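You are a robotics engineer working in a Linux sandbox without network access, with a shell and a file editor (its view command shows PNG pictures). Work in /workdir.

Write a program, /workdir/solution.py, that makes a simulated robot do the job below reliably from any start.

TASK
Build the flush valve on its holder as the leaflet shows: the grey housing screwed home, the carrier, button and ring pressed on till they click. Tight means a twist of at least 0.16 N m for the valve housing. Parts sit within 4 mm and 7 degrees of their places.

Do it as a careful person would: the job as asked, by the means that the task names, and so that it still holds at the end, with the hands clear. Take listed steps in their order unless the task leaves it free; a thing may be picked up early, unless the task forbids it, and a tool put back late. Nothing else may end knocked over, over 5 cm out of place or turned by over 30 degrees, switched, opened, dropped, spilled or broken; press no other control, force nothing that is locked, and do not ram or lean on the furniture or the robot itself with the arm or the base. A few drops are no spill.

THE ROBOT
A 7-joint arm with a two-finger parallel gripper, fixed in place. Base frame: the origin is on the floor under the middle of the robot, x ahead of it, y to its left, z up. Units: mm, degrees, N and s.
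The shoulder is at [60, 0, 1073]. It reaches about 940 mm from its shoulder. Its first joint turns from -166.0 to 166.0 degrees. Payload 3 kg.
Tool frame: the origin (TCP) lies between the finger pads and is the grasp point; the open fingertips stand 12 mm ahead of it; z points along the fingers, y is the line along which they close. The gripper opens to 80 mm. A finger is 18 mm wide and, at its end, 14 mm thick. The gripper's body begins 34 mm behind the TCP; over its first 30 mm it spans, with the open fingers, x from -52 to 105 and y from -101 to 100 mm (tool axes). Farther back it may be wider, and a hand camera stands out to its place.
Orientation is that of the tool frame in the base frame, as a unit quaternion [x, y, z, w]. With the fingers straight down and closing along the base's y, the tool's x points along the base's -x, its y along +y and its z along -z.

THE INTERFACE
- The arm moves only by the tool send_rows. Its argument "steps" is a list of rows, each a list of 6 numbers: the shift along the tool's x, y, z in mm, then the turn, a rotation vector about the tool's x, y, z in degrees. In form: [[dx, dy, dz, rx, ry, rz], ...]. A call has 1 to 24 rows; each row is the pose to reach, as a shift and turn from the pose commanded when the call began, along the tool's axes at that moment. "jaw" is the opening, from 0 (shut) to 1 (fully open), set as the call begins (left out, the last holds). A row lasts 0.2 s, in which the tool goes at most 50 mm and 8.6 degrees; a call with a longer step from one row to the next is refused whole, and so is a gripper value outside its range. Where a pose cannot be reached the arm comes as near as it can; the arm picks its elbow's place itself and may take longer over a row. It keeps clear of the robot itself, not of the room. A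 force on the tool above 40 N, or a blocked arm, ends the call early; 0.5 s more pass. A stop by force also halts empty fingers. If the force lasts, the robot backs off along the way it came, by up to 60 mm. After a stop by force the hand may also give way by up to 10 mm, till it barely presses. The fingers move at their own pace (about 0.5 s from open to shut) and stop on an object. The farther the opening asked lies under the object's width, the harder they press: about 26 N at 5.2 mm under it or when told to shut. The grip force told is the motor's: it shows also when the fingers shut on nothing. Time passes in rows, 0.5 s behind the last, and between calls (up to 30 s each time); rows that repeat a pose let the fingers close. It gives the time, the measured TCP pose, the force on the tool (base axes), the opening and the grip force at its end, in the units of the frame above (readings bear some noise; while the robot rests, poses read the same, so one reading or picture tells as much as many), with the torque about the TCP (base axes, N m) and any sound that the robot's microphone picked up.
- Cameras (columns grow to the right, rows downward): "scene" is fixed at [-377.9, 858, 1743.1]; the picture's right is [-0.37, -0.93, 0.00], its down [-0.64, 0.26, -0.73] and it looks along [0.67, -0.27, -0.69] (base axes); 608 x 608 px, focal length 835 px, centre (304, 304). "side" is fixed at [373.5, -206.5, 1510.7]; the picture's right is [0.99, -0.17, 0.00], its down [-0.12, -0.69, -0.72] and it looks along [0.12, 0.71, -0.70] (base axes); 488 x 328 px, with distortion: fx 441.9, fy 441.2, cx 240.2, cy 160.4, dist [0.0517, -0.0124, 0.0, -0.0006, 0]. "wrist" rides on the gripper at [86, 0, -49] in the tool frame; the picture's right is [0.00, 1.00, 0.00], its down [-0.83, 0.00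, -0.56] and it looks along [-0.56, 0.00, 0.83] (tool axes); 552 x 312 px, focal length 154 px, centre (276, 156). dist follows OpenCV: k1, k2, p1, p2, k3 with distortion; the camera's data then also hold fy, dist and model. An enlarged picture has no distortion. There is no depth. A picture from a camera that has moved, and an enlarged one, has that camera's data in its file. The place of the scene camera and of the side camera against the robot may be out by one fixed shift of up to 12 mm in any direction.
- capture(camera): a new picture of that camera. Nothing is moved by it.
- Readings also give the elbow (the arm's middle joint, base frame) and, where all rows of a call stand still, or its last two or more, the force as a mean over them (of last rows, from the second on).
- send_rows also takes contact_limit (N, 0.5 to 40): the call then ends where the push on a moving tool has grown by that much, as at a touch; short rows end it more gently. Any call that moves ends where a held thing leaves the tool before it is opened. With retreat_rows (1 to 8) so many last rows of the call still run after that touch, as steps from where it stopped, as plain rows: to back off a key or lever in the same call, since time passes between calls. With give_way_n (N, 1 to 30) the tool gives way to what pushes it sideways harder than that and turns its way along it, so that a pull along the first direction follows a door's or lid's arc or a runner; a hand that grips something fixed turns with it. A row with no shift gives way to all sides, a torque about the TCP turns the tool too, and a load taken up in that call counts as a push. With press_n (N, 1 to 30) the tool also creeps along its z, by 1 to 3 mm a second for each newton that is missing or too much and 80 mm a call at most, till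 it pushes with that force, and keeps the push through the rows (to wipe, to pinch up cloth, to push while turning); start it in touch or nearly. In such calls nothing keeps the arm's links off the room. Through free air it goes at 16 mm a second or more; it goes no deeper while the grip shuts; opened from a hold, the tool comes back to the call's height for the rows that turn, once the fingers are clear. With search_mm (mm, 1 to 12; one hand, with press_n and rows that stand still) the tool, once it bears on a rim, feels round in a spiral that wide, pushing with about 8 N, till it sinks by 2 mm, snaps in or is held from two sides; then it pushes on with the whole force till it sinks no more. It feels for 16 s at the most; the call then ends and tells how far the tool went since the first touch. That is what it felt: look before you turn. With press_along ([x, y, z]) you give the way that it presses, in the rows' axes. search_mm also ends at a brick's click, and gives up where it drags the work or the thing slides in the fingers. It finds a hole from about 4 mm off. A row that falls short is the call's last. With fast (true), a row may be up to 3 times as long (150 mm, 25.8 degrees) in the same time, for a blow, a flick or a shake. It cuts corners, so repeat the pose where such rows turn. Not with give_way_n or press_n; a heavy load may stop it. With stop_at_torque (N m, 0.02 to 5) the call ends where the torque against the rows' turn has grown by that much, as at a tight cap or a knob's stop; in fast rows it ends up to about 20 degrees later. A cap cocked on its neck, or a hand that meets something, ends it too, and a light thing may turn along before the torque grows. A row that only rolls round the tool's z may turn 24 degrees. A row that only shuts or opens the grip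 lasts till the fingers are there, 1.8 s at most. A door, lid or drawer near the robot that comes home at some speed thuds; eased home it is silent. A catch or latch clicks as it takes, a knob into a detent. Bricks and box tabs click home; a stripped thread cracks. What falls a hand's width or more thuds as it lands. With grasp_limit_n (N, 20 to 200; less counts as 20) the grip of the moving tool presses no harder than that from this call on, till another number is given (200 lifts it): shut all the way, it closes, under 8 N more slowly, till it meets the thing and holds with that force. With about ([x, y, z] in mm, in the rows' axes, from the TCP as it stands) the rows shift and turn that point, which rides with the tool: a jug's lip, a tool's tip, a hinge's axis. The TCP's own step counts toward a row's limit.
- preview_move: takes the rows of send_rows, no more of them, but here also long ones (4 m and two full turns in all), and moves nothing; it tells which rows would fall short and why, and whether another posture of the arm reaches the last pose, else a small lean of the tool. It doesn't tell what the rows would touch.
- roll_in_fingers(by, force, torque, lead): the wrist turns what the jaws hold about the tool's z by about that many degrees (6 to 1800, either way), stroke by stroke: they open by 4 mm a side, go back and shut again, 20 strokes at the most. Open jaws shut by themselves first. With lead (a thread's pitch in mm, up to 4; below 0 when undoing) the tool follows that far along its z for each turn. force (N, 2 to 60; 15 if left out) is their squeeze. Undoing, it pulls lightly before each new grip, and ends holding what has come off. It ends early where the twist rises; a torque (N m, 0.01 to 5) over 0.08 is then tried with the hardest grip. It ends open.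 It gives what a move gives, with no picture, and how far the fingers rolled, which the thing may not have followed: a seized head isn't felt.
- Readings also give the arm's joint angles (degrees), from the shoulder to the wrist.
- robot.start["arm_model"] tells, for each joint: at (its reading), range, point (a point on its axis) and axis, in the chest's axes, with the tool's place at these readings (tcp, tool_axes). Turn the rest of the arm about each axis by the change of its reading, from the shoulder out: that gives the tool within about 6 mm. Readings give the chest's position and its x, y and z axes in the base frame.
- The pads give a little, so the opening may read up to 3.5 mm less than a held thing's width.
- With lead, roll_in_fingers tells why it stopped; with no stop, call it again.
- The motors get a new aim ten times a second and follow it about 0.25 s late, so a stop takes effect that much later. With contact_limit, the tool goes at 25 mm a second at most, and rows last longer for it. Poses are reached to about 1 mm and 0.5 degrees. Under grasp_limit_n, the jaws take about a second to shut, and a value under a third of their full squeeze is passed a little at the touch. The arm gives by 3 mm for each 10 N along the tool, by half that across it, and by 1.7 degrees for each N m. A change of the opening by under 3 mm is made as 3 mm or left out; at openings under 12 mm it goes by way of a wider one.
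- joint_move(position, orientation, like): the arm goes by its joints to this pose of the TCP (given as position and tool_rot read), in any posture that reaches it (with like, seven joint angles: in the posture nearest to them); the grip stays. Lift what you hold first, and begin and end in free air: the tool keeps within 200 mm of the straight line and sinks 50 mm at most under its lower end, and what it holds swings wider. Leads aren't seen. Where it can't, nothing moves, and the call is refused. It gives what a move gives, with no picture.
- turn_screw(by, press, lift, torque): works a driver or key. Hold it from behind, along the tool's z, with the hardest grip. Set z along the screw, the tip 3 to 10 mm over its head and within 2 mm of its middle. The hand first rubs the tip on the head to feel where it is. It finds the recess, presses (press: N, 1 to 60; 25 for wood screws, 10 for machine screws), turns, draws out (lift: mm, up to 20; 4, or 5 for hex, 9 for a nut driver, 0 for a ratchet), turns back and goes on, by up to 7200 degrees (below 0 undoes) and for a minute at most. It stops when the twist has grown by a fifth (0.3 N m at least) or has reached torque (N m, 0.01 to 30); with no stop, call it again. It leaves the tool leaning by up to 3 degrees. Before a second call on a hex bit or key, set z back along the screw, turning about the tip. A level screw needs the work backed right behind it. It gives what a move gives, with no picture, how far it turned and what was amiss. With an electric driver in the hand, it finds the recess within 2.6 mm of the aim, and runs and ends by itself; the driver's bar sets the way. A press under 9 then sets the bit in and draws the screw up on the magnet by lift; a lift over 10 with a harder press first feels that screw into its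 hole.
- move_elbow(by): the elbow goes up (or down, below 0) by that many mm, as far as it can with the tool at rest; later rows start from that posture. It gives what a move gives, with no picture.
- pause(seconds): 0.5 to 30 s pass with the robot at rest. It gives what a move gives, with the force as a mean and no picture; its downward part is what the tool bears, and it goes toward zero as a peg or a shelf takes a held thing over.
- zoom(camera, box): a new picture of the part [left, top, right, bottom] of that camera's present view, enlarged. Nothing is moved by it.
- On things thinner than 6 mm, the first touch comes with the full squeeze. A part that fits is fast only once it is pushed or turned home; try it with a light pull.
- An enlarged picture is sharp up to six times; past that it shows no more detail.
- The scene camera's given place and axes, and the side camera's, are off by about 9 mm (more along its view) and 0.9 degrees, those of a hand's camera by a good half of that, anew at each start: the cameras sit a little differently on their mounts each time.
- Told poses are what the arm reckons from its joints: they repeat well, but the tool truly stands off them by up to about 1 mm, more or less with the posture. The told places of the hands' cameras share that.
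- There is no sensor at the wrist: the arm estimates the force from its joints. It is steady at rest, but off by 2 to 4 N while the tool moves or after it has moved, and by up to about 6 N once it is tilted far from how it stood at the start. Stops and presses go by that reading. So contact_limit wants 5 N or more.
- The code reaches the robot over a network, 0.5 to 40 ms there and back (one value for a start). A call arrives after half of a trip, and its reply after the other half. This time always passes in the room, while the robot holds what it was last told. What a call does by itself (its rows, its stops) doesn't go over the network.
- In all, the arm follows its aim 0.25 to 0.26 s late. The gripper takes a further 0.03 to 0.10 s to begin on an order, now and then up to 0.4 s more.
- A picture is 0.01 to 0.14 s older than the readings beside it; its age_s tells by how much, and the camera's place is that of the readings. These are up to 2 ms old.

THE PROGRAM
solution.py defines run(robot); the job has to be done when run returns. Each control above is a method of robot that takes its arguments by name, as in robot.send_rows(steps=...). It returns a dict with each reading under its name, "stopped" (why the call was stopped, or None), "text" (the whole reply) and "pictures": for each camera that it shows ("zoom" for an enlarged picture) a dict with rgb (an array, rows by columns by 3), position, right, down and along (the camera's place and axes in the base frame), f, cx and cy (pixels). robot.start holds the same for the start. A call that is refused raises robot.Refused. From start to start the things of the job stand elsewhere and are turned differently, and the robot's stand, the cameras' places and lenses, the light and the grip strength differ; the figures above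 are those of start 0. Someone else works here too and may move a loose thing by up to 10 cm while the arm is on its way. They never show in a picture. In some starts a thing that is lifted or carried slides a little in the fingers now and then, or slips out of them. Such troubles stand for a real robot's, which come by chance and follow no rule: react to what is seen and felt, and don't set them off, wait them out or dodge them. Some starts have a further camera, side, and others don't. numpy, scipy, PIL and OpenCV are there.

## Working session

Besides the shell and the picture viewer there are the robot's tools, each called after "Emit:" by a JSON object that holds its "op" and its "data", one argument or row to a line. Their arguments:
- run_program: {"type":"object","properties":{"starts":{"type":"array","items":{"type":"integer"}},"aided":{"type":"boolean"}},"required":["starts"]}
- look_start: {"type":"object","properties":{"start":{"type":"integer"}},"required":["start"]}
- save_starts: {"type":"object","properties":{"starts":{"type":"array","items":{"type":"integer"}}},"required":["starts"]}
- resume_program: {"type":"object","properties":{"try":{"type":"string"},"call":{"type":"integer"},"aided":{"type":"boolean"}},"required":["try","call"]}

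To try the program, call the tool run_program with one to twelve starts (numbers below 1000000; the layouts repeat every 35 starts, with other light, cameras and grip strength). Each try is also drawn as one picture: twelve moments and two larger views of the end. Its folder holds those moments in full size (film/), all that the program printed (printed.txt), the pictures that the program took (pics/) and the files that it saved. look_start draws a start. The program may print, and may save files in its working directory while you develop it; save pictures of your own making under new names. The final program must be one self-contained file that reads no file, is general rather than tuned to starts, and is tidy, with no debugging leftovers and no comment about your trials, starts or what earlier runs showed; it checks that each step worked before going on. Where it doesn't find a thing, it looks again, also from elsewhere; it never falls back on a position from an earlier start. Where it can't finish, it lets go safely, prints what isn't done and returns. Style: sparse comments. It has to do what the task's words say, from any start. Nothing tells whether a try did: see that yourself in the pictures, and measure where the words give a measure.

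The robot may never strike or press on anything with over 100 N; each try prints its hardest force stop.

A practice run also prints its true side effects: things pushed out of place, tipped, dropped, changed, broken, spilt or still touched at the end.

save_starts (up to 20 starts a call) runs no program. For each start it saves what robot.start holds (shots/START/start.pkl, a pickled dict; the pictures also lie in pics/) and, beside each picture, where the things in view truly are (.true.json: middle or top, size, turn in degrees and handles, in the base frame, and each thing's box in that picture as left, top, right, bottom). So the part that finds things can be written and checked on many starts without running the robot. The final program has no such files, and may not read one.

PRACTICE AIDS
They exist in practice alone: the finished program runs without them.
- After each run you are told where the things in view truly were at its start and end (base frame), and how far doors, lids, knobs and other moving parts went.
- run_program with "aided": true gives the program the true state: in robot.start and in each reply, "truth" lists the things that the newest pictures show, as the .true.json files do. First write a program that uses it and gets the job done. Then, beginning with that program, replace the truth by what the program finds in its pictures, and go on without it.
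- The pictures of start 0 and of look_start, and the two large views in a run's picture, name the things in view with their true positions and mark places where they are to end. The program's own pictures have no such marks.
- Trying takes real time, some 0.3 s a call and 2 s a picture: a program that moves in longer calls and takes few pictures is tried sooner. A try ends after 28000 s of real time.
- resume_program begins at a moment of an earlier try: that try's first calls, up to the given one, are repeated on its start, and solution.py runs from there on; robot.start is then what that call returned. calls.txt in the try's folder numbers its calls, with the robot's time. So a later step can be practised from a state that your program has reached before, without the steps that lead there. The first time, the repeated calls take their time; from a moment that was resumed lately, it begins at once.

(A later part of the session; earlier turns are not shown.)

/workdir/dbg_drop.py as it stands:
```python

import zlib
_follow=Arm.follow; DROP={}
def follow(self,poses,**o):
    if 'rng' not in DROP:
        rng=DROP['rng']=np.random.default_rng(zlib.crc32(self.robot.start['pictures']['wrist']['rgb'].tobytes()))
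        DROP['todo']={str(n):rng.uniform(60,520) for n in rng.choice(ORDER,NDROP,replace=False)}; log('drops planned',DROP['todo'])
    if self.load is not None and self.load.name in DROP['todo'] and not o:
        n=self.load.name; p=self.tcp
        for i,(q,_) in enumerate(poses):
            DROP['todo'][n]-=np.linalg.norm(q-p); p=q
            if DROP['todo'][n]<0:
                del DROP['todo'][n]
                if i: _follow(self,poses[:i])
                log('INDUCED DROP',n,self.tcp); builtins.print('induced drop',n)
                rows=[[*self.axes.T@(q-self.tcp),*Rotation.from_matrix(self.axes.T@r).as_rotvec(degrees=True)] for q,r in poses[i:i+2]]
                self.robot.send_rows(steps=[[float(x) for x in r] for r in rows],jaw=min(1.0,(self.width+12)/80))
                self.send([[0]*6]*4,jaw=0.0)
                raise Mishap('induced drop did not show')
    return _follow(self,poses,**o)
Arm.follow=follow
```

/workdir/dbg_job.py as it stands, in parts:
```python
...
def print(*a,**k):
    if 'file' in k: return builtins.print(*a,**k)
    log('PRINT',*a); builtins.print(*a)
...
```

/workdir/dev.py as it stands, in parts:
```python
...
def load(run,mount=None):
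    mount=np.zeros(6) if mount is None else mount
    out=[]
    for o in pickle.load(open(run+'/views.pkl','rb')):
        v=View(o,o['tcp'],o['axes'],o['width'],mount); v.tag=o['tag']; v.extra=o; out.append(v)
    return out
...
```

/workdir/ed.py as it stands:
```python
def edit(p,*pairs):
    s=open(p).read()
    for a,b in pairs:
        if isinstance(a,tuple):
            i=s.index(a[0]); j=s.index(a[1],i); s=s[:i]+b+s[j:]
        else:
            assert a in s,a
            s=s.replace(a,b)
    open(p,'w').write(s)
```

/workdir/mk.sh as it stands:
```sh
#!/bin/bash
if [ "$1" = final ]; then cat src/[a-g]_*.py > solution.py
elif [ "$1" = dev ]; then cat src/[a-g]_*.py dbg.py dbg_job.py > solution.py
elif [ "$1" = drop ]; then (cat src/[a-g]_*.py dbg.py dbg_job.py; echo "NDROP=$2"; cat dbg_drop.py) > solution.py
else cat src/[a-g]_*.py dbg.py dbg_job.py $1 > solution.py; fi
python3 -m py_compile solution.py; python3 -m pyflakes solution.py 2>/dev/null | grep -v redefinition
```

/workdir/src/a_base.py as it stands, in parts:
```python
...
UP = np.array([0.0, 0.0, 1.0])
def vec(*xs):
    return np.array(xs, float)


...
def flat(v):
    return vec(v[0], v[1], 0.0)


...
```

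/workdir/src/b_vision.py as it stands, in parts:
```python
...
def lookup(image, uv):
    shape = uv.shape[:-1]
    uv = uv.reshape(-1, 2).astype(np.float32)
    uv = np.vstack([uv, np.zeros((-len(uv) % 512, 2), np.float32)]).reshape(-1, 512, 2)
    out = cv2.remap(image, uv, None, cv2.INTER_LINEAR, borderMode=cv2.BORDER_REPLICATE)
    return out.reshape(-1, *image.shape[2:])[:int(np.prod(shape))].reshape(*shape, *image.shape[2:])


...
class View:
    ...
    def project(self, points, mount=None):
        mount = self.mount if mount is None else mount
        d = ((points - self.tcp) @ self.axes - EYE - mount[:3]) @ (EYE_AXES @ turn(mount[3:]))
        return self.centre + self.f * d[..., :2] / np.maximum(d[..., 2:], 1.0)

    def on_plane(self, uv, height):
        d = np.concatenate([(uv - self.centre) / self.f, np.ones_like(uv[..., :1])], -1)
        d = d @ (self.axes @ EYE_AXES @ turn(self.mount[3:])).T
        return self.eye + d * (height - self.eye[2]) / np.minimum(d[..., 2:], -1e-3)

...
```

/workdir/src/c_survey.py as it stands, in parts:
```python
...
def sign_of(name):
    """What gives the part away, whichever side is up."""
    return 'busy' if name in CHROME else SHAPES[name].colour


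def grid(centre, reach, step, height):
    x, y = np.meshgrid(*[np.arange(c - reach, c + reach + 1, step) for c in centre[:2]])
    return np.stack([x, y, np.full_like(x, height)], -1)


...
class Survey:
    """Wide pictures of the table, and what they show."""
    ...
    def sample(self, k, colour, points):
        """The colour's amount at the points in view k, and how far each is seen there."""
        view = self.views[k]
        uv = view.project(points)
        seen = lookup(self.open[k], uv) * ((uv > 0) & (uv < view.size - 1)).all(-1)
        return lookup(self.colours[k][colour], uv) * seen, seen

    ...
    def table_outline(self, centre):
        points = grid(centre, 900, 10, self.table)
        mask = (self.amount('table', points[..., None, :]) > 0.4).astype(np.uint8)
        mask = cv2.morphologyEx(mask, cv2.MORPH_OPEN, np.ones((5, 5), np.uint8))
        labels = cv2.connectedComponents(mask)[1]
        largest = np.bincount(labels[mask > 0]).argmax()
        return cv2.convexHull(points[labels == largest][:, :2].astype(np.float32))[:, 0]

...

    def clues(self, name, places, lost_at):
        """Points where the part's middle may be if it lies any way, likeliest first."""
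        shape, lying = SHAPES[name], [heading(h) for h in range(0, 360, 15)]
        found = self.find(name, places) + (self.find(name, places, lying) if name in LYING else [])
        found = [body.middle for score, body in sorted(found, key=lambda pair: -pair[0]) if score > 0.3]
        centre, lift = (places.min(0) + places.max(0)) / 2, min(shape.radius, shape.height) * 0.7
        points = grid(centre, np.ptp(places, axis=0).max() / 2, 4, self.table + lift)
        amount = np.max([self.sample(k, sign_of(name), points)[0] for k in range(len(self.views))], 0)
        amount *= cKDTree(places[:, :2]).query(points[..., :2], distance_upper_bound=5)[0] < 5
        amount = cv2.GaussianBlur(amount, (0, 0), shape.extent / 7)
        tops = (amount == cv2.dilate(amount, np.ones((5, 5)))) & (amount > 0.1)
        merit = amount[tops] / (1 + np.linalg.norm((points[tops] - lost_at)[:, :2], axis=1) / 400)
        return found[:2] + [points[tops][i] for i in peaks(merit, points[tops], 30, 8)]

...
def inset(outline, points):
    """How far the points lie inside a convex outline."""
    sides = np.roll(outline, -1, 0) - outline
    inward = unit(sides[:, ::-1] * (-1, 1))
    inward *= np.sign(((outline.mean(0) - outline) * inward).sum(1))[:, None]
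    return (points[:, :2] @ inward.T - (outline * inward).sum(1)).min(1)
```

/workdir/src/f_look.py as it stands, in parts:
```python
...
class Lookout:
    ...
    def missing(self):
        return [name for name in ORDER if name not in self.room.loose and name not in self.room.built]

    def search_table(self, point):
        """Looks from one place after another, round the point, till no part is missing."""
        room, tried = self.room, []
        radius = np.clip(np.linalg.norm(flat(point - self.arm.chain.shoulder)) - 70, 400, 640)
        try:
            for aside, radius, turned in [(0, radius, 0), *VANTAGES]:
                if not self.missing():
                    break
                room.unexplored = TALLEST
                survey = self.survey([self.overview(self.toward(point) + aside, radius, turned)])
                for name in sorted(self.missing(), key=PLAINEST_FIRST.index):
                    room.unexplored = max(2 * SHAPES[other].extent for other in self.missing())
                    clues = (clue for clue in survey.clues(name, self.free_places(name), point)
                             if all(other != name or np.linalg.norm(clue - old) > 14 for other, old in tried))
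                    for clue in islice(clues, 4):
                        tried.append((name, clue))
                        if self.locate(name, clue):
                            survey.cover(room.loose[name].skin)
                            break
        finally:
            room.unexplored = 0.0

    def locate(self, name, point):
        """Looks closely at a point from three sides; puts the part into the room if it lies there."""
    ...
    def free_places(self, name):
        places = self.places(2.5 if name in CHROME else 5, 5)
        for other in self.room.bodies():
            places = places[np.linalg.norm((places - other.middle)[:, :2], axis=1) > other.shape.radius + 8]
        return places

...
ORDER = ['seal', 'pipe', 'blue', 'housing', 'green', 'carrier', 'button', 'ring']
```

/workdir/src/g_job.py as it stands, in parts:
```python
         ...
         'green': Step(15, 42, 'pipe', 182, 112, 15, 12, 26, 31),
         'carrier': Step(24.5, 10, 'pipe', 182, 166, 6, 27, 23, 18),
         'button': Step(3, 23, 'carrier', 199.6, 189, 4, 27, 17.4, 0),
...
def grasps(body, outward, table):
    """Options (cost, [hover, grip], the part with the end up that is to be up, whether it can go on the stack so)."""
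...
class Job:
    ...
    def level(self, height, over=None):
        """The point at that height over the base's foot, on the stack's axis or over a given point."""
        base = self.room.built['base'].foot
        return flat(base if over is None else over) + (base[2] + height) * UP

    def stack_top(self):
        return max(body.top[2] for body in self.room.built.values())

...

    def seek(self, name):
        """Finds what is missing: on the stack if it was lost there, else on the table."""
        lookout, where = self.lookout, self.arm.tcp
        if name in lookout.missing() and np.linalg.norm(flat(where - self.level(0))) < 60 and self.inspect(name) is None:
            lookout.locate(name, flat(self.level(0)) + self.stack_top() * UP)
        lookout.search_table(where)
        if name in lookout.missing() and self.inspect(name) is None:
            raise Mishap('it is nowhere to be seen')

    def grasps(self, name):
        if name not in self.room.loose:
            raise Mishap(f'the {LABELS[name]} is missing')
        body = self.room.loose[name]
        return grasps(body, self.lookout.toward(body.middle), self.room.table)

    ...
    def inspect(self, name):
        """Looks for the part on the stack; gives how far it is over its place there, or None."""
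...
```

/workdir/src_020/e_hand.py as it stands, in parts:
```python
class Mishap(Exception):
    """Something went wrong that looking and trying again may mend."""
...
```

View /workdir/v/a.png

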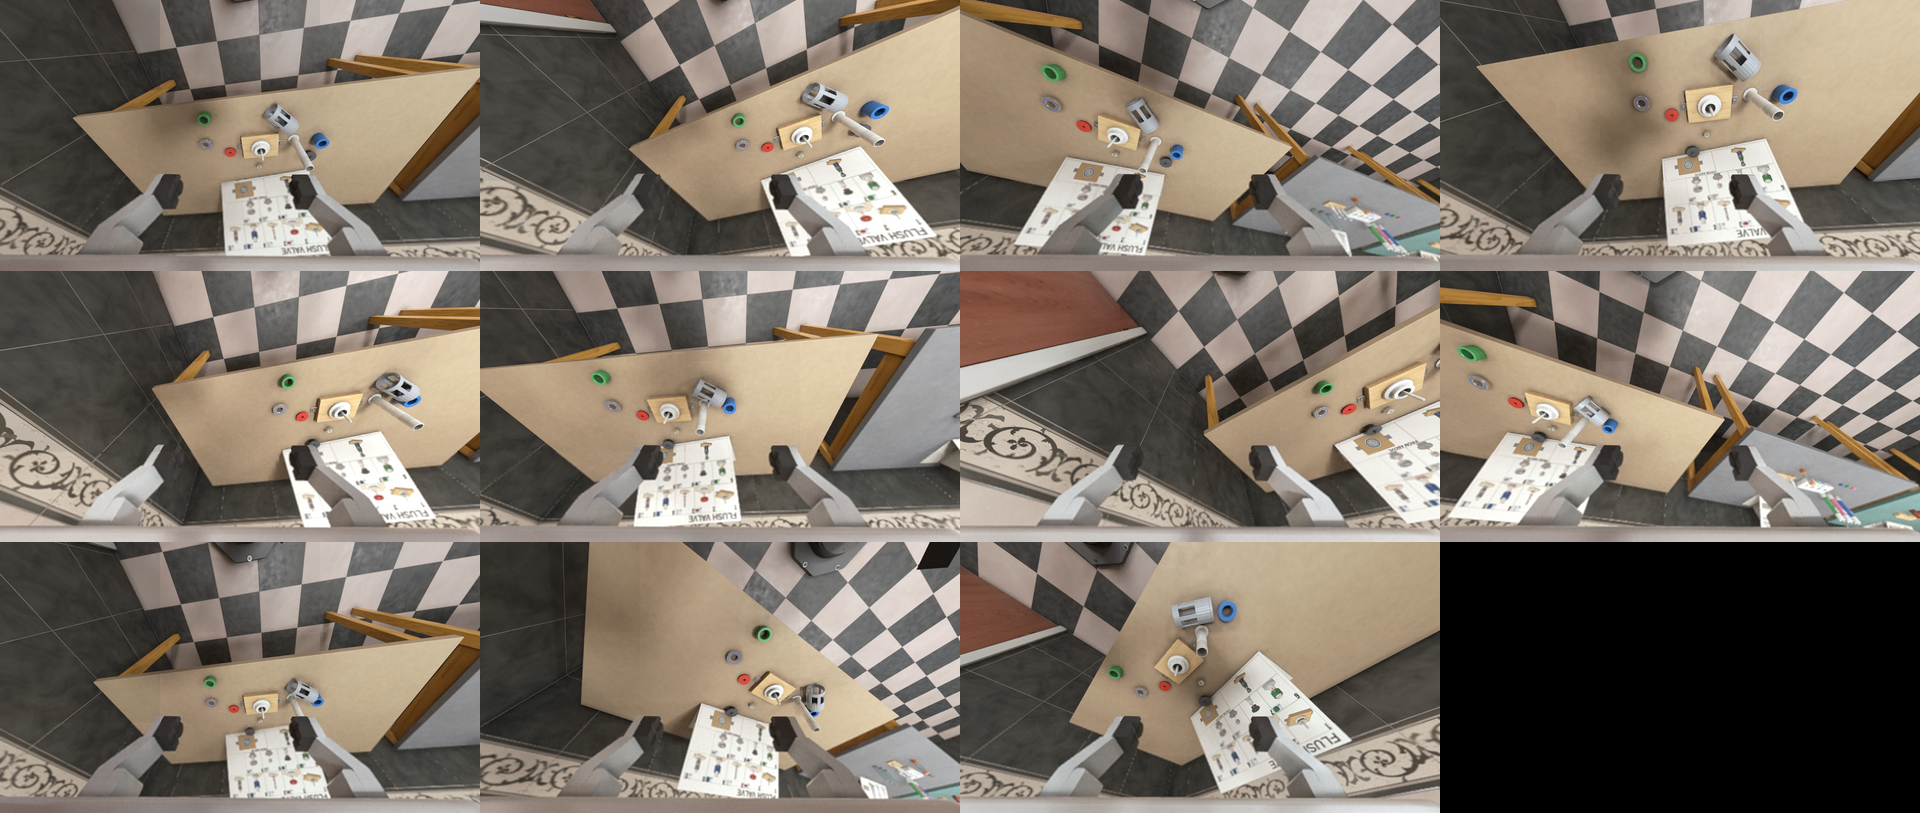

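```bash
cd /workdir && grep -h "check_load carrier" runs/02[03]_start*/log.txt | cut -c1-120; python3 - <<'E'
from ed import edit
edit('src/c_survey.py',
("""        amount = np.max([self.sample(k, sign_of(name), points)[0] for k in range(len(self.views))], 0)
""","""        amount = 0
        for k, view in enumerate(self.views):
            behind = view.on_plane(view.project(points), self.table).reshape(-1, 3)
            on_table = (inset(outline, behind) > 18).reshape(points.shape[:2])
            amount = np.maximum(amount, self.sample(k, sign_of(name), points)[0] * on_table)
"""),
("def clues(self, name, places, lost_at):","def clues(self, name, places, outline, lost_at):"))
edit('src/f_look.py',("survey.clues(name, self.free_places(name), point)","survey.clues(name, self.free_places(name), self.outline, point)"))
edit('src/g_job.py',
(("    def seek(self, name):","    def grasps(self, name):"),'''    def seek(self, name):
        """Finds what is missing: on the stack if it was lost there, else on the table."""
        lookout, where = self.lookout, self.arm.tcp
        due = name == ORDER[len(self.done)] and name in lookout.missing()
        if due and np.linalg.norm(flat(where - self.level(0))) < 60 and self.inspect(name) is None:
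            lookout.locate(name, flat(self.level(0)) + self.stack_top() * UP)
        lookout.search_table(where)
        if name in lookout.missing() and (not due or self.inspect(name) is None):
            raise Mishap('it is nowhere to be seen')

'''))
E
cat > t17.py <<'E'
from dev import *
import sys
V=[v for v in load('runs/023_start38') if v.tag=='pano']
m=V[-1].extra['mount']
for v in V: v.mount=m
class A: pass
c=vec(520,420,740)
col=np.median(lookup(V[0].log,V[0].project(grid(c,150,8,740).reshape(-1,3))),0)
S=Survey(V[:3],740,col); out=S.table_outline(c); print(out)
pts=grid(vec(60,0,0),1000,5,740).reshape(-1,3); pts=pts[np.linalg.norm(pts-vec(60,0,1073),axis=1)<1020]; pts=pts[inset(out,pts)>5]
for v in V[3:]:
    s=Survey([v],740,col)
    print([p[:2].round().tolist() for p in s.clues('carrier',pts,out,vec(690,476,900))])
E
python3 t17.py
```

```text
[688s 544r #567] check_load carrier [ 0.08 -0.02 36.47] [  0.42   0.1  -57.3 ] 0.99 w 9.0
[693s 549r #571] check_load carrier [-0.17 -0.01 36.59] [  0.56   0.   -57.3 ] 0.89 w 9.0
[947s 770r #828] check_load carrier [ 1.1   0.04 35.84] [  0.33  -0.14 -57.3 ] 0.98 w 8.7
[953s 778r #833] check_load carrier [ 1.2  -0.08 35.73] [  0.41  -0.01 -57.3 ] 0.98 w 8.7
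[126s 90r #108] check_load carrier [-6.21 -0.21 35.98] [ 11.49   0.11 -56.14] 0.97 w 8.9
[133s 97r #113] check_load carrier [-5.99 -0.09 35.86] [ 11.3   -0.11 -56.17] 0.97 w 8.9
[780s 622r #667] check_load carrier [ 1.07  0.05 35.75] [  0.56  -0.25 -57.3 ] 0.96 w 8.6
[788s 629r #672] check_load carrier [ 1.02 -0.01 35.78] [  0.55  -0.12 -57.3 ] 0.99 w 8.6
[737s 610r #614] check_load carrier [ 1.14 -0.22 35.68] [ -2.2    0.21 -57.26] 0.83 w 9.0
[742s 615r #618] check_load carrier [-0.11 -0.14 35.69] [  0.35  -0.07 -57.3 ] 0.9 w 9.0
[126s 96r #104] check_load carrier [-8.25 -0.16 37.48] [ 12.65   0.17 -55.88] 0.96 w 8.9
[700s 565r #576] check_load carrier [-0.29  0.01 36.61] [  0.33  -0.16 -57.3 ] 0.97 w 9.0
[771s 615r #632] check_load carrier [ 2.49 -0.2   7.47] [23.49  0.53 52.26] 0.98 w 32.2
[780s 625r #639] check_load carrier [2.59 0.01 7.41] [23.56  0.23 52.23] 0.95 w 32.2
[853s 694r #703] check_load carrier [ 3.68 -0.06  6.93] [30.85  0.42 48.29] 0.98 w 33.0
[863s 703r #710] check_load carrier [ 4.52 -0.17  5.79] [30.98  0.63 48.2 ] 0.89 w 33.0
[925s 746r #762] check_load carrier [-0.39  0.18 36.75] [  0.7   -0.45 -57.29] 0.93 w 8.6
[934s 753r #768] check_load carrier [-0.34  0.18 36.78] [  0.6   -0.27 -57.3 ] 0.89 w 8.6
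[859s 681r #685] check_load carrier [-1.02  0.02 35.62] [  0.38   0.06 -57.3 ] 1.0 w 9.2
[865s 688r #689] check_load carrier [-1.12  0.02 35.68] [  0.33   0.12 -57.3 ] 0.98 w 9.2
[[1410.  450.]
 [1300.  680.]
 [ 630. 1250.]
 [ 540. 1320.]
 [ 460. 1320.]
 [ 440. 1310.]
 [ 390. 1270.]
 [ 210. 1090.]
 [   0.  850.]
 [   0.  800.]
 [ 420.  340.]
 [ 530.  220.]
 [ 570.  180.]
 [ 860.  -70.]
 [ 920.  -70.]
 [1200.  180.]
 [1260.  240.]
 [1410.  400.]]
[[760.0, 596.0], [759.0, 595.0], [761.0, 596.0], [585.0, 516.0], [437.0, 480.0], [489.0, 308.0], [609.0, 184.0], [469.0, 716.0], [445.0, 436.0], [633.0, 448.0]]
[[429.0, 530.0], [513.0, 249.0], [421.0, 616.0], [429.0, 528.0], [585.0, 536.0], [449.0, 860.0], [633.0, 436.0], [737.0, 608.0], [497.0, 280.0], [649.0, 752.0]]
[[759.0, 595.0], [765.0, 597.0], [757.0, 596.0], [601.0, 512.0], [601.0, 660.0], [453.0, 584.0], [485.0, 300.0], [701.0, 340.0], [661.0, 740.0], [657.0, 132.0]]
[[760.0, 597.0], [760.0, 597.0], [761.0, 600.0], [589.0, 548.0], [629.0, 428.0], [637.0, 680.0], [649.0, 752.0]]
[[760.0, 595.0], [769.0, 596.0], [761.0, 596.0], [613.0, 516.0], [445.0, 576.0], [409.0, 572.0], [697.0, 336.0], [705.0, 676.0], [669.0, 736.0], [541.0, 224.0]]
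[[752.0, 584.0], [754.0, 588.0], [761.0, 596.0], [433.0, 532.0], [425.0, 596.0], [597.0, 528.0], [701.0, 336.0], [625.0, 440.0]]
[[759.0, 596.0], [331.0, 444.0], [761.0, 600.0], [421.0, 612.0], [577.0, 528.0], [601.0, 192.0], [481.0, 316.0], [701.0, 332.0], [373.0, 816.0], [641.0, 440.0]]
[[759.0, 595.0], [759.0, 595.0], [761.0, 596.0], [565.0, 232.0], [593.0, 504.0], [429.0, 552.0], [537.0, 592.0], [437.0, 364.0], [701.0, 340.0], [417.0, 656.0]]
```

```bash
cd /workdir && sed -i "s/'carrier': Step(24.5, 10/'carrier': Step(25.3, 10/" src/g_job.py && ./mk.sh dev
```

```text
(no output)
```

Emit:
{"op": "run_program", "data": {
  "starts": [4,5,6,7,9,12,13,15],
  "aided": true
}}

```text
start 4: the program ran to its end; ended at 882 s after 709 calls; force stops 0; side effects: none; picture: runs/024_start4/film.png
truly, at the start (base frame, mm): valve seal middle [306.0, 707.0, 744.0], turned 142.0 degrees; overflow pipe middle [216.0, 651.0, 815.0], turned 82.0 degrees; large float middle [153.0, 837.0, 760.0], turned 168.0 degrees; small float middle [440.0, 588.0, 753.0], turned 91.0 degrees; valve housing middle [410.0, 267.0, 769.0], turned -5.0 degrees; button carrier middle [31.0, 707.0, 757.0], turned -15.0 degrees; half flush button middle [272.0, 397.0, 749.0], turned -159.0 degrees; full flush ring middle [464.0, 434.0, 746.0], turned 144.0 degrees
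truly, at the end (base frame, mm): valve seal middle [297.0, 510.0, 786.0], turned 134.0 degrees; overflow pipe middle [297.0, 509.0, 865.0], turned 95.0 degrees; large float middle [297.0, 509.0, 814.0], turned -123.0 degrees; small float middle [297.0, 509.0, 883.0], turned 124.0 degrees; valve housing middle [297.0, 509.0, 820.0], turned -151.0 degrees; button carrier middle [297.0, 509.0, 941.0], turned -32.0 degrees; half flush button middle [605.0, 201.0, 749.0], turned 109.0 degrees; full flush ring middle [464.0, 434.0, 746.0], turned 144.0 degrees
large float: the large float slipped out of the fingers
it found no way there; nothing moved. Not done: button, ring

start 5: the program ran to its end; ended at 1091 s after 917 calls; force stops 0; side effects: none; picture: runs/024_start5/film.png
truly, at the start (base frame, mm): valve seal middle [777.0, 282.0, 744.0], turned 153.0 degrees; overflow pipe middle [805.0, -119.0, 815.0], turned 177.0 degrees; large float middle [719.0, 187.0, 760.0], turned 89.0 degrees; small float middle [553.0, -297.0, 753.0], turned 126.0 degrees; valve housing middle [807.0, 36.0, 769.0], turned -63.0 degrees; button carrier middle [626.0, 276.0, 757.0], turned -42.0 degrees; half flush button middle [769.0, -45.0, 749.0], turned -106.0 degrees; full flush ring middle [622.0, -145.0, 746.0], turned 4.0 degrees
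truly, at the end (base frame, mm): valve seal middle [671.0, 0.0, 786.0], turned 122.0 degrees; overflow pipe middle [670.0, 1.0, 865.0], turned 171.0 degrees; large float middle [670.0, 0.0, 814.0], turned -3.0 degrees; small float middle [670.0, 0.0, 883.0], turned 175.0 degrees; valve housing middle [670.0, 0.0, 820.0], turned -179.0 degrees; button carrier middle [670.0, 1.0, 941.0], turned -83.0 degrees; half flush button middle [670.0, 1.0, 956.0], turned -121.0 degrees; full flush ring middle [670.0, 1.0, 954.0], turned 4.0 degrees
seal: it is not where it was
large float: the large float slipped out of the fingers
The flush valve is built.

start 6: the program ran to its end; ended at 905 s after 766 calls; force stops 0; side effects: none; picture: runs/024_start6/film.png
truly, at the start (base frame, mm): valve seal middle [280.0, 683.0, 744.0], turned 110.0 degrees; overflow pipe middle [334.0, 791.0, 815.0], turned -18.0 degrees; large float middle [244.0, 441.0, 760.0], turned 113.0 degrees; small float middle [635.0, 419.0, 753.0], turned -42.0 degrees; valve housing middle [511.0, 401.0, 769.0], turned 35.0 degrees; button carrier middle [201.0, 784.0, 757.0], turned -109.0 degrees; half flush button middle [539.0, 517.0, 749.0], turned 10.0 degrees; full flush ring middle [471.0, 308.0, 746.0], turned 166.0 degrees
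truly, at the end (base frame, mm): valve seal middle [403.0, 474.0, 786.0], turned 118.0 degrees; overflow pipe middle [403.0, 474.0, 865.0], turned -26.0 degrees; large float middle [404.0, 474.0, 814.0], turned 93.0 degrees; small float middle [403.0, 474.0, 883.0], turned -37.0 degrees; valve housing middle [403.0, 474.0, 820.0], turned 90.0 degrees; button carrier middle [403.0, 474.0, 941.0], turned -141.0 degrees; half flush button middle [403.0, 474.0, 956.0], turned 16.0 degrees; full flush ring middle [403.0, 474.0, 954.0], turned -156.0 degrees
The flush valve is built.

start 7: the program ran to its end; ended at 1060 s after 862 calls; force stops 0; side effects: none; picture: runs/024_start7/film.png
truly, at the start (base frame, mm): valve seal middle [235.0, 515.0, 744.0], turned -81.0 degrees; overflow pipe middle [472.0, 622.0, 815.0], turned -49.0 degrees; large float middle [139.0, 644.0, 760.0], turned 83.0 degrees; small float middle [572.0, 422.0, 753.0], turned -10.0 degrees; valve housing middle [313.0, 606.0, 769.0], turned -180.0 degrees; button carrier middle [202.0, 414.0, 757.0], turned -45.0 degrees; half flush button middle [550.0, 597.0, 749.0], turned 41.0 degrees; full flush ring middle [820.0, 455.0, 746.0], turned 112.0 degrees
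truly, at the end (base frame, mm): valve seal middle [450.0, 470.0, 786.0], turned -110.0 degrees; overflow pipe middle [450.0, 470.0, 865.0], turned -45.0 degrees; large float middle [450.0, 470.0, 814.0], turned 81.0 degrees; small float middle [450.0, 470.0, 883.0], turned 27.0 degrees; valve housing middle [450.0, 470.0, 820.0], turned 33.0 degrees; button carrier middle [450.0, 470.0, 941.0], turned -72.0 degrees; half flush button middle [450.0, 470.0, 956.0], turned 48.0 degrees; full flush ring middle [450.0, 470.0, 954.0], turned 61.0 degrees
seal: it is not where it was
The flush valve is built.

start 9: the program ran to its end; ended at 874 s after 710 calls; force stops 0; side effects: none; picture: runs/024_start9/film.png
truly, at the start (base frame, mm): valve seal middle [114.0, 672.0, 744.0], turned -178.0 degrees; overflow pipe middle [252.0, 431.0, 815.0], turned 94.0 degrees; large float middle [335.0, 623.0, 760.0], turned -135.0 degrees; small float middle [126.0, 497.0, 753.0], turned 76.0 degrees; valve housing middle [366.0, 336.0, 769.0], turned -124.0 degrees; button carrier middle [129.0, 792.0, 757.0], turned -164.0 degrees; half flush button middle [435.0, 536.0, 749.0], turned 5.0 degrees; full flush ring middle [443.0, 155.0, 746.0], turned 61.0 degrees
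truly, at the end (base frame, mm): valve seal middle [333.0, 474.0, 786.0], turned 127.0 degrees; overflow pipe middle [332.0, 474.0, 865.0], turned 58.0 degrees; large float middle [333.0, 474.0, 814.0], turned -151.0 degrees; small float middle [332.0, 474.0, 883.0], turned -5.0 degrees; valve housing middle [332.0, 474.0, 820.0], turned -110.0 degrees; button carrier middle [332.0, 474.0, 941.0], turned 156.0 degrees; half flush button middle [332.0, 474.0, 956.0], turned 6.0 degrees; full flush ring middle [332.0, 474.0, 954.0], turned 143.0 degrees
The flush valve is built.

start 12: the program ran to its end; ended at 1088 s after 877 calls; force stops 0; side effects: none; picture: runs/024_start12/film.png
truly, at the start (base frame, mm): valve seal middle [421.0, 655.0, 744.0], turned 140.0 degrees; overflow pipe middle [544.0, 646.0, 815.0], turned -143.0 degrees; large float middle [447.0, 397.0, 760.0], turned -97.0 degrees; small float middle [620.0, 551.0, 753.0], turned -66.0 degrees; valve housing middle [766.0, 478.0, 769.0], turned 149.0 degrees; button carrier middle [326.0, 601.0, 757.0], turned -167.0 degrees; half flush button middle [511.0, 310.0, 749.0], turned -1.0 degrees; full flush ring middle [646.0, 289.0, 746.0], turned -59.0 degrees
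truly, at the end (base frame, mm): valve seal middle [545.0, 474.0, 786.0], turned 135.0 degrees; overflow pipe middle [544.0, 474.0, 865.0], turned -49.0 degrees; large float middle [544.0, 474.0, 814.0], turned -14.0 degrees; small float middle [544.0, 474.0, 883.0], turned -111.0 degrees; valve housing middle [544.0, 474.0, 820.0], turned 104.0 degrees; button carrier middle [544.0, 474.0, 941.0], turned 158.0 degrees; half flush button middle [544.0, 474.0, 956.0], turned -6.0 degrees; full flush ring middle [544.0, 474.0, 954.0], turned -55.0 degrees
seal: it is not where it was
housing: it does not go on
The flush valve is built.

start 13: the program ran to its end; ended at 1039 s after 873 calls; force stops 1, the hardest at 40 N; side effects: none; picture: runs/024_start13/film.png
truly, at the start (base frame, mm): valve seal middle [149.0, 587.0, 744.0], turned -5.0 degrees; overflow pipe middle [131.0, 756.0, 815.0], turned -22.0 degrees; large float middle [230.0, 680.0, 760.0], turned 110.0 degrees; small float middle [338.0, 336.0, 753.0], turned -54.0 degrees; valve housing middle [620.0, 441.0, 769.0], turned -28.0 degrees; button carrier middle [368.0, 696.0, 757.0], turned 75.0 degrees; half flush button middle [467.0, 636.0, 749.0], turned 166.0 degrees; full flush ring middle [539.0, 264.0, 746.0], turned -9.0 degrees
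truly, at the end (base frame, mm): valve seal middle [333.0, 545.0, 786.0], turned 15.0 degrees; overflow pipe middle [332.0, 545.0, 865.0], turned -10.0 degrees; large float middle [332.0, 544.0, 814.0], turned 136.0 degrees; small float middle [332.0, 545.0, 883.0], turned -14.0 degrees; valve housing middle [332.0, 544.0, 820.0], turned -166.0 degrees; button carrier middle [332.0, 545.0, 941.0], turned 68.0 degrees; half flush button middle [332.0, 545.0, 956.0], turned 141.0 degrees; full flush ring middle [332.0, 545.0, 954.0], turned 52.0 degrees
seal: the seal slipped out of the fingers
housing: a move was cut short: stopped in row 10: the force on the tool changed by as much as was asked; the commanded pose now lies on the row's line, as far along as the tool got
housing: the housing is not where it was
housing: the housing slipped out of the fingers
The flush valve is built.

start 15: the program ran to its end; ended at 1018 s after 840 calls; force stops 0; side effects: none; picture: runs/024_start15/film.png
truly, at the start (base frame, mm): valve seal middle [236.0, 759.0, 744.0], turned 133.0 degrees; overflow pipe middle [303.0, 599.0, 815.0], turned -112.0 degrees; large float middle [368.0, 712.0, 760.0], turned 153.0 degrees; small float middle [591.0, 283.0, 753.0], turned 72.0 degrees; valve housing middle [688.0, 473.0, 769.0], turned -40.0 degrees; button carrier middle [385.0, 449.0, 757.0], turned 130.0 degrees; half flush button middle [597.0, 395.0, 749.0], turned 24.0 degrees; full flush ring middle [791.0, 334.0, 746.0], turned -72.0 degrees
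truly, at the end (base frame, mm): valve seal middle [510.0, 510.0, 786.0], turned 130.0 degrees; overflow pipe middle [509.0, 509.0, 865.0], turned -132.0 degrees; large float middle [508.0, 509.0, 814.0], turned 166.0 degrees; small float middle [510.0, 510.0, 883.0], turned 77.0 degrees; valve housing middle [509.0, 509.0, 820.0], turned -132.0 degrees; button carrier middle [509.0, 509.0, 941.0], turned 136.0 degrees; half flush button middle [509.0, 509.0, 956.0], turned 49.0 degrees; full flush ring middle [509.0, 509.0, 954.0], turned -44.0 degrees
ring: the ring slipped out of the fingers
ring: the ring slipped out of the fingers
overflow pipe: the overflow pipe slipped out of the fingers
The flush valve is built.
```

```bash
cd /workdir; tail -22 runs/024_start4/log.txt | cut -c1-260; echo; grep -c joint_move runs/02[34]_start*/calls.txt
```

```text
[733s 576r #590] aim pipe [  0.21   0.07 182.  ] 1.0
[748s 586r #599] lower 887.7:2 885.5:2 884.2:3 883.3:3 881.3:3 drift [0.2 0.1] F [-1.07  0.9   2.55]
[752s 589r #603] inspect green 0.15765645271699213 0.99 [  1.53   0.23 112.  ]
[760s 594r #608] sight carrier [ 31.52 706.72 756.54] moved [ 0.26 -1.28  0.  ] 0.98
[764s 597r #612] sight carrier [ 31.78 707.04 756.54] moved [0.26 0.33 0.  ] 1.0
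[770s 601r #618] check_load carrier [-0.06  0.24 37.32] [  0.19   0.   -57.3 ] 1.0 w 9.0
[770s 601r #618] grasp carrier direct True w 9.0 ff 30.9 tilt 0 [ 83.8  47.1  10.4  87.3 -10.9  46.7  81.1]
[777s 607r #623] check_load carrier [-0.19  0.22 37.43] [  0.24   0.09 -57.3 ] 0.99 w 9.0
[780s 609r #628] aim pipe [  0.2    0.03 182.  ] 1.0
[804s 653r #651]    ! send_rows [297.5, 508.5, 960.3] [60.2, 10.0, 4.9, 123.3, -1.1, 46.3, 65.8]  {'heard': 'snap'}
[806s 656r #652] lower 941.8:0 940.6:1 939.2:1 937.7:1 936.4:0 935.4:0 934.0:3 933.3:5 932.8:7 929.8:5 929.4:7 928.7:8 928.6:9 928.5:13 927.8:14 927.3:16 926.9:18 922.9:14 923.0:7 drift [0.5 0.2] F [-0.05 -0.62  6.87]
[810s 659r #656] inspect carrier 0.49312980973297726 0.95 [ -0.46   0.15 166.  ]
[820s 665r #662] sight button [271.37 397.04 748.44] moved [-0.6   0.45  0.  ] 0.98
[825s 667r #666] sight button [271.86 397.56 748.44] moved [0.49 0.52 0.  ] 1.0
[832s 673r #675] check_load button [-0.73  0.33 15.28] [  0.12  -0.06 -57.3 ] 1.0 w 22.0
[832s 673r #675] grasp button direct True w 22.0 ff 31.0 tilt 0 [-66.7 -27.2 136.5 142.5  48.1  24.8  -4.2]
[848s 689r #680] REFUSED joint_move it found no way there; nothing moved
[848s 689r #680] PRINT it found no way there; nothing moved. Not done: button, ring
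[859s 701r #687] check_load button [-0.87  0.28 15.31] [  0.35   0.03 -57.3 ] 1.0 w 22.0
[876s 715r #704] lower 747.0:-0 746.0:0 744.8:0 743.7:1 742.8:1 741.9:1 740.9:1 739.9:0 739.4:1 739.4:3 739.4:5 739.4:3 drift [0.1 0.3] F [-0.59  1.16  2.61]
[879s 717r #706] search_table [] {}
[879s 717r #706] set_down [604.2 200.7 804.1]

runs/023_start36/calls.txt:16
runs/023_start38/calls.txt:69
runs/023_start43/calls.txt:26
runs/023_start45/calls.txt:38
runs/024_start12/calls.txt:17
runs/024_start13/calls.txt:24
runs/024_start15/calls.txt:23
runs/024_start4/calls.txt:20
runs/024_start5/calls.txt:27
runs/024_start6/calls.txt:11
runs/024_start7/calls.txt:22
runs/024_start9/calls.txt:15
```

```bash
cd /workdir && echo == 12; grep -E "housing" runs/024_start12/log.txt | grep -v housing_height | cut -c1-250; grep -B3 "does not go on" runs/024_start12/log.txt | cut -c1-300; echo == 13; grep -E "housing|  ! " runs/024_start13/log.txt | grep -v housing_height | cut -c1-300
```

```text
== 12
[49s 66r #53] search_table [] {'housing': ([770.0, 477.0, 769.0], [0.5, 0.9, 0.0])}
[92s 88r #80] explore mount [ 2.96  0.8   2.65 -0.12 -0.06  0.58] base [545.25 473.2  757.71] {'blue': [450.0, 397.0], 'green': [624.0, 550.0], 'seal': [425.0, 656.0], 'housing': [770.0, 477.0], 'pipe': [547.0, 646.0], 'carrier': [329.0, 602.0], 'rin
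[109s 103r #88] sight housing [766.68 478.68 768.71] moved [-2.84  1.87  0.  ] 0.81
[114s 106r #92] sight housing [765.67 477.22 768.71] moved [-1.01 -1.47  0.  ] 0.98
[122s 112r #100] check_load housing [ 8.98  0.39 -2.53] [-55.18  -0.34  15.45] 1.0 w 58.0
[122s 112r #100] grasp housing direct False w 58.0 ff 30.8 tilt 15 [ 33.1  63.3  -1.9  61.4  12.6  42.6 -34.7]
[130s 123r #106] check_load housing [ 9.23  0.32 -2.62] [-55.3    0.09  15.  ] 1.0 w 58.0
[150s 141r #124] search_table [] {'housing': ([770.0, 200.0, 768.0], [0.5, 0.9, 0.0])}
[201s 176r #165] search_table [] {'housing': ([770.0, 200.0, 768.0], [0.5, 0.9, 0.0])}
[251s 209r #207] search_table [] {'housing': ([770.0, 200.0, 768.0], [0.5, 0.9, 0.0])}
[416s 361r #350] search_table [] {'housing': ([770.0, 200.0, 768.0], [0.5, 0.9, 0.0])}
[532s 447r #449] sight housing [771.37 201.02 768.27] moved [1.37 0.9  0.  ] 0.56
[538s 450r #453] sight housing [771.25 201.36 768.27] moved [-0.12  0.35  0.  ] 0.64
[544s 455r #459] check_load housing [-76.3    0.39  -1.01] [57.3   0.02  0.09] 0.96 w 58.0
[544s 455r #459] grasp housing direct True w 58.0 ff 31.0 tilt 14 [ -19.4   74.1   61.    75.1  -80.3   65.3 -187.2]
[559s 468r #466] check_load housing [-75.72   0.22   0.1 ] [57.3   0.15 -0.68] 1.0 w 58.0
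[612s 570r #506] PRINT housing: it does not go on
[621s 590r #511] check_load housing [-76.07   0.15  -2.58] [57.29  0.17  1.22] 0.8 w 58.0
[559s 468r #466] check_load housing [-75.72   0.22   0.1 ] [57.3   0.15 -0.68] 1.0 w 58.0
[580s 489r #478]    ! send_rows [545.4, 472.7, 903.4] [63.0, 57.9, -0.3, 75.4, -76.6, 102.5, -45.5] stopped in row 13: the force on the tool changed by as much as was asked; the commanded pose now lies on the row's line, as far al {}
[612s 570r #506] lower 826.7:1 824.9:1 823.2:0 822.3:0 820.2:-0 819.4:1 817.4:1 816.3:3 814.7:2 814.5:5 811.3:-0 810.4:0 808.8:-1 806.6:0 805.5:0 803.3:-0 802.3:-1 800.9:-2 799.4:-1 797.9:-1 796.6:-1 795.5:1 795.4:5 795.2:6 795.0:10 794.7:13 794.2:15 794.1:11 drift [-0.6  1.4] F [-6.11  1.42 11.49]
[612s 570r #506] PRINT housing: it does not go on
== 13
[45s 64r #51] search_table [] {'housing': ([620.0, 440.0, 769.0], [-0.5, -0.9, 0.0])}
[85s 83r #76] explore mount [-0.53  1.84 -2.25 -0.02  0.01  0.32] base [332.42 544.21 757.97] {'blue': [231.0, 682.0], 'green': [338.0, 335.0], 'seal': [150.0, 587.0], 'housing': [620.0, 440.0], 'pipe': [132.0, 758.0], 'carrier': [372.0, 699.0], 'ring': [540.0, 264.0], 'button': [468.0, 636.0]}
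[142s 132r #122] search_table [] {'housing': ([620.0, 440.0, 769.0], [-0.5, -0.9, 0.0])}
[171s 150r #147]    ! send_rows [249.9, 571.8, 913.8] [63.9, 20.9, 7.8, 115.1, -2.5, 44.5, 78.2] stopped in row 5: the held thing left the tool; the commanded pose is now the measured one {'heard': 'thud'}
[203s 173r #178] search_table [] {'housing': ([620.0, 440.0, 769.0], [-0.5, -0.9, 0.0])}
[438s 366r #381] sight housing [619.78 440.95 768.98] moved [-0.41  1.37  0.  ] 0.91
[441s 367r #383]    ! send_rows [607.0, 419.2, 809.9] [37.7, 44.2, -0.3, 93.0, 0.6, 42.7, -25.0] stopped in row 10: the force on the tool changed by as much as was asked; the commanded pose now lies on the row's line, as far al {}
[441s 367r #383] PRINT housing: a move was cut short: stopped in row 10: the force on the tool changed by as much as was asked; the commanded pose now lies on the row's line, as far along as the tool got
[446s 371r #388] PRINT housing: the housing is not where it was
[473s 393r #417] locate housing [564.45 423.31 768.97] True (3, 0.89, array([564.14, 423.22, 769.81]), array([-0.56, -0.83,  0.01]))
[473s 393r #417] search_table [] {'housing': ([564.0, 423.0, 770.0], [-0.6, -0.8, 0.0])}
[487s 399r #424] sight housing [564.86 422.79 769.81] moved [ 0.72 -0.43  0.  ] 0.8
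[493s 402r #428] sight housing [564.34 422.78 769.81] moved [-0.52 -0.01  0.  ] 0.95
[501s 407r #436] PRINT housing: the housing slipped out of the fingers
[530s 430r #468] locate housing [575.47 440.24 768.97] True (3, 0.91, array([574.96, 440.26, 769.72]), array([-0.51, -0.86,  0.01]))
[530s 430r #468] search_table [] {'housing': ([575.0, 440.0, 770.0], [-0.5, -0.9, 0.0])}
[547s 439r #477] sight housing [575.62 439.99 769.72] moved [ 0.66 -0.27  0.  ] 0.86
[553s 442r #481] sight housing [574.7  440.03 769.72] moved [-0.92  0.04  0.  ] 0.95
[559s 446r #487] check_load housing [-75.83  -0.94   0.07] [57.3   0.7  -0.18] 0.99 w 57.8
[559s 446r #487] grasp housing direct True w 57.8 ff 32.8 tilt 0 [ 41.1  38.9  -1.4 102.9   1.1  38.2 -20.7]
[569s 455r #493] check_load housing [-75.64  -0.92  -1.18] [57.29  0.7   0.83] 0.98 w 57.8
[622s 501r #524]    ! send_rows [324.4, 542.8, 847.7] [31.9, 40.7, 15.2, 120.5, 105.9, 74.8, 15.9] stopped in row 5: the force on the tool passed its limit at 40 N (the readings are from after the stop); the commanded pose is now {}
[778s 617r #636]    ! send_rows [331.8, 545.2, 847.8] [19.3, 45.9, 27.8, 116.4, 93.5, 68.0, 18.6] stopped in row 12: the torque grew by the amount asked; the commanded pose is now the measured one {}
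[790s 625r #647]    ! send_rows [332.6, 544.1, 847.9] [24.1, 55.6, 23.1, 95.2, 62.5, 85.7, 36.0] stopped in row 4: the torque grew by the amount asked; the commanded pose is now the measured one {}
[906s 733r #749]    ! send_rows [332.9, 545.1, 961.2] [61.0, 17.5, 2.4, 112.1, -0.6, 50.5, 64.0]  {'heard': 'snap'}
[967s 807r #806]    ! send_rows [332.7, 545.3, 962.7] [59.9, 17.3, 3.7, 112.4, -1.5, 50.0, 64.5]  {'heard': 'snap'}
[1029s 881r #864]    ! send_rows [333.2, 544.9, 962.8] [59.3, 17.4, 4.4, 112.1, -1.8, 50.5, 64.4]  {'heard': 'snap'}
```

```bash
cd /workdir && grep -A12 "#493\]" runs/024_start13/log.txt | cut -c1-260; grep housing_height runs/024_start13/log.txt | awk '{printf "%s %s | ", $3, $5}'; echo; sed -n 512,530p runs/024_start13/calls.txt; ls runs/024_start13 runs/024_start13/film
```

```text
[569s 455r #493] check_load housing [-75.64  -0.92  -1.18] [57.29  0.7   0.83] 0.98 w 57.8
[601s 484r #510] lower 774.5:-1 774.5:3 774.5:8 774.5:13 774.4:15 774.4:20 774.4:12 drift [0.2 0.4] F [ 3.06 -2.46 12.41]
[612s 490r #517] housing_height 4.69 0.96
[622s 501r #524]    ! send_rows [324.4, 542.8, 847.7] [31.9, 40.7, 15.2, 120.5, 105.9, 74.8, 15.9] stopped in row 5: the force on the tool passed its limit at 40 N (the readings are from after the stop); the commanded pose is now {}
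[624s 503r #526] housing_height 4.74 0.99
[640s 518r #537] housing_height 4.54 0.98
[655s 529r #548] housing_height 4.04 0.93
[670s 541r #559] housing_height 3.6 0.86
[685s 551r #570] housing_height 3.38 0.99
[700s 561r #581] housing_height 2.97 0.9
[714s 572r #591] housing_height 2.46 0.89
[727s 582r #599] housing_height 2.29 0.91
[742s 592r #610] housing_height 1.71 0.95
#517] 4.69 | #526] 4.74 | #537] 4.54 | #548] 4.04 | #559] 3.6 | #570] 3.38 | #581] 2.97 | #591] 2.46 | #599] 2.29 | #610] 1.71 | #618] 1.4 | #629] 1.21 | #640] 0.84 | #651] 0.87 | 
512 604.7 s send_rows
513 606.2 s send_rows
514 607.2 s send_rows
515 610.5 s send_rows
516 611.5 s pause
517 611.5 s zoom
518 612.4 s send_rows
519 613.1 s send_rows
520 614.9 s send_rows
521 615.9 s pause
522 620.0 s send_rows
523 621.1 s send_rows
524 622.5 s send_rows
525 623.5 s pause
526 623.5 s zoom
527 625.6 s send_rows
528 626.4 s send_rows
529 627.2 s send_rows
530 628.0 s send_rows
runs/024_start13:
calls.txt
film
film.png
log.txt
pics
printed.txt
solution.py
views.pkl

runs/024_start13/film:
00_0s.png
01_34s.png
02_91s.png
03_127s.png
04_179s.png
05_250s.png
06_381s.png
07_522s.png
08_650s.png
09_760s.png
10_937s.png
11_1039s.png
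```

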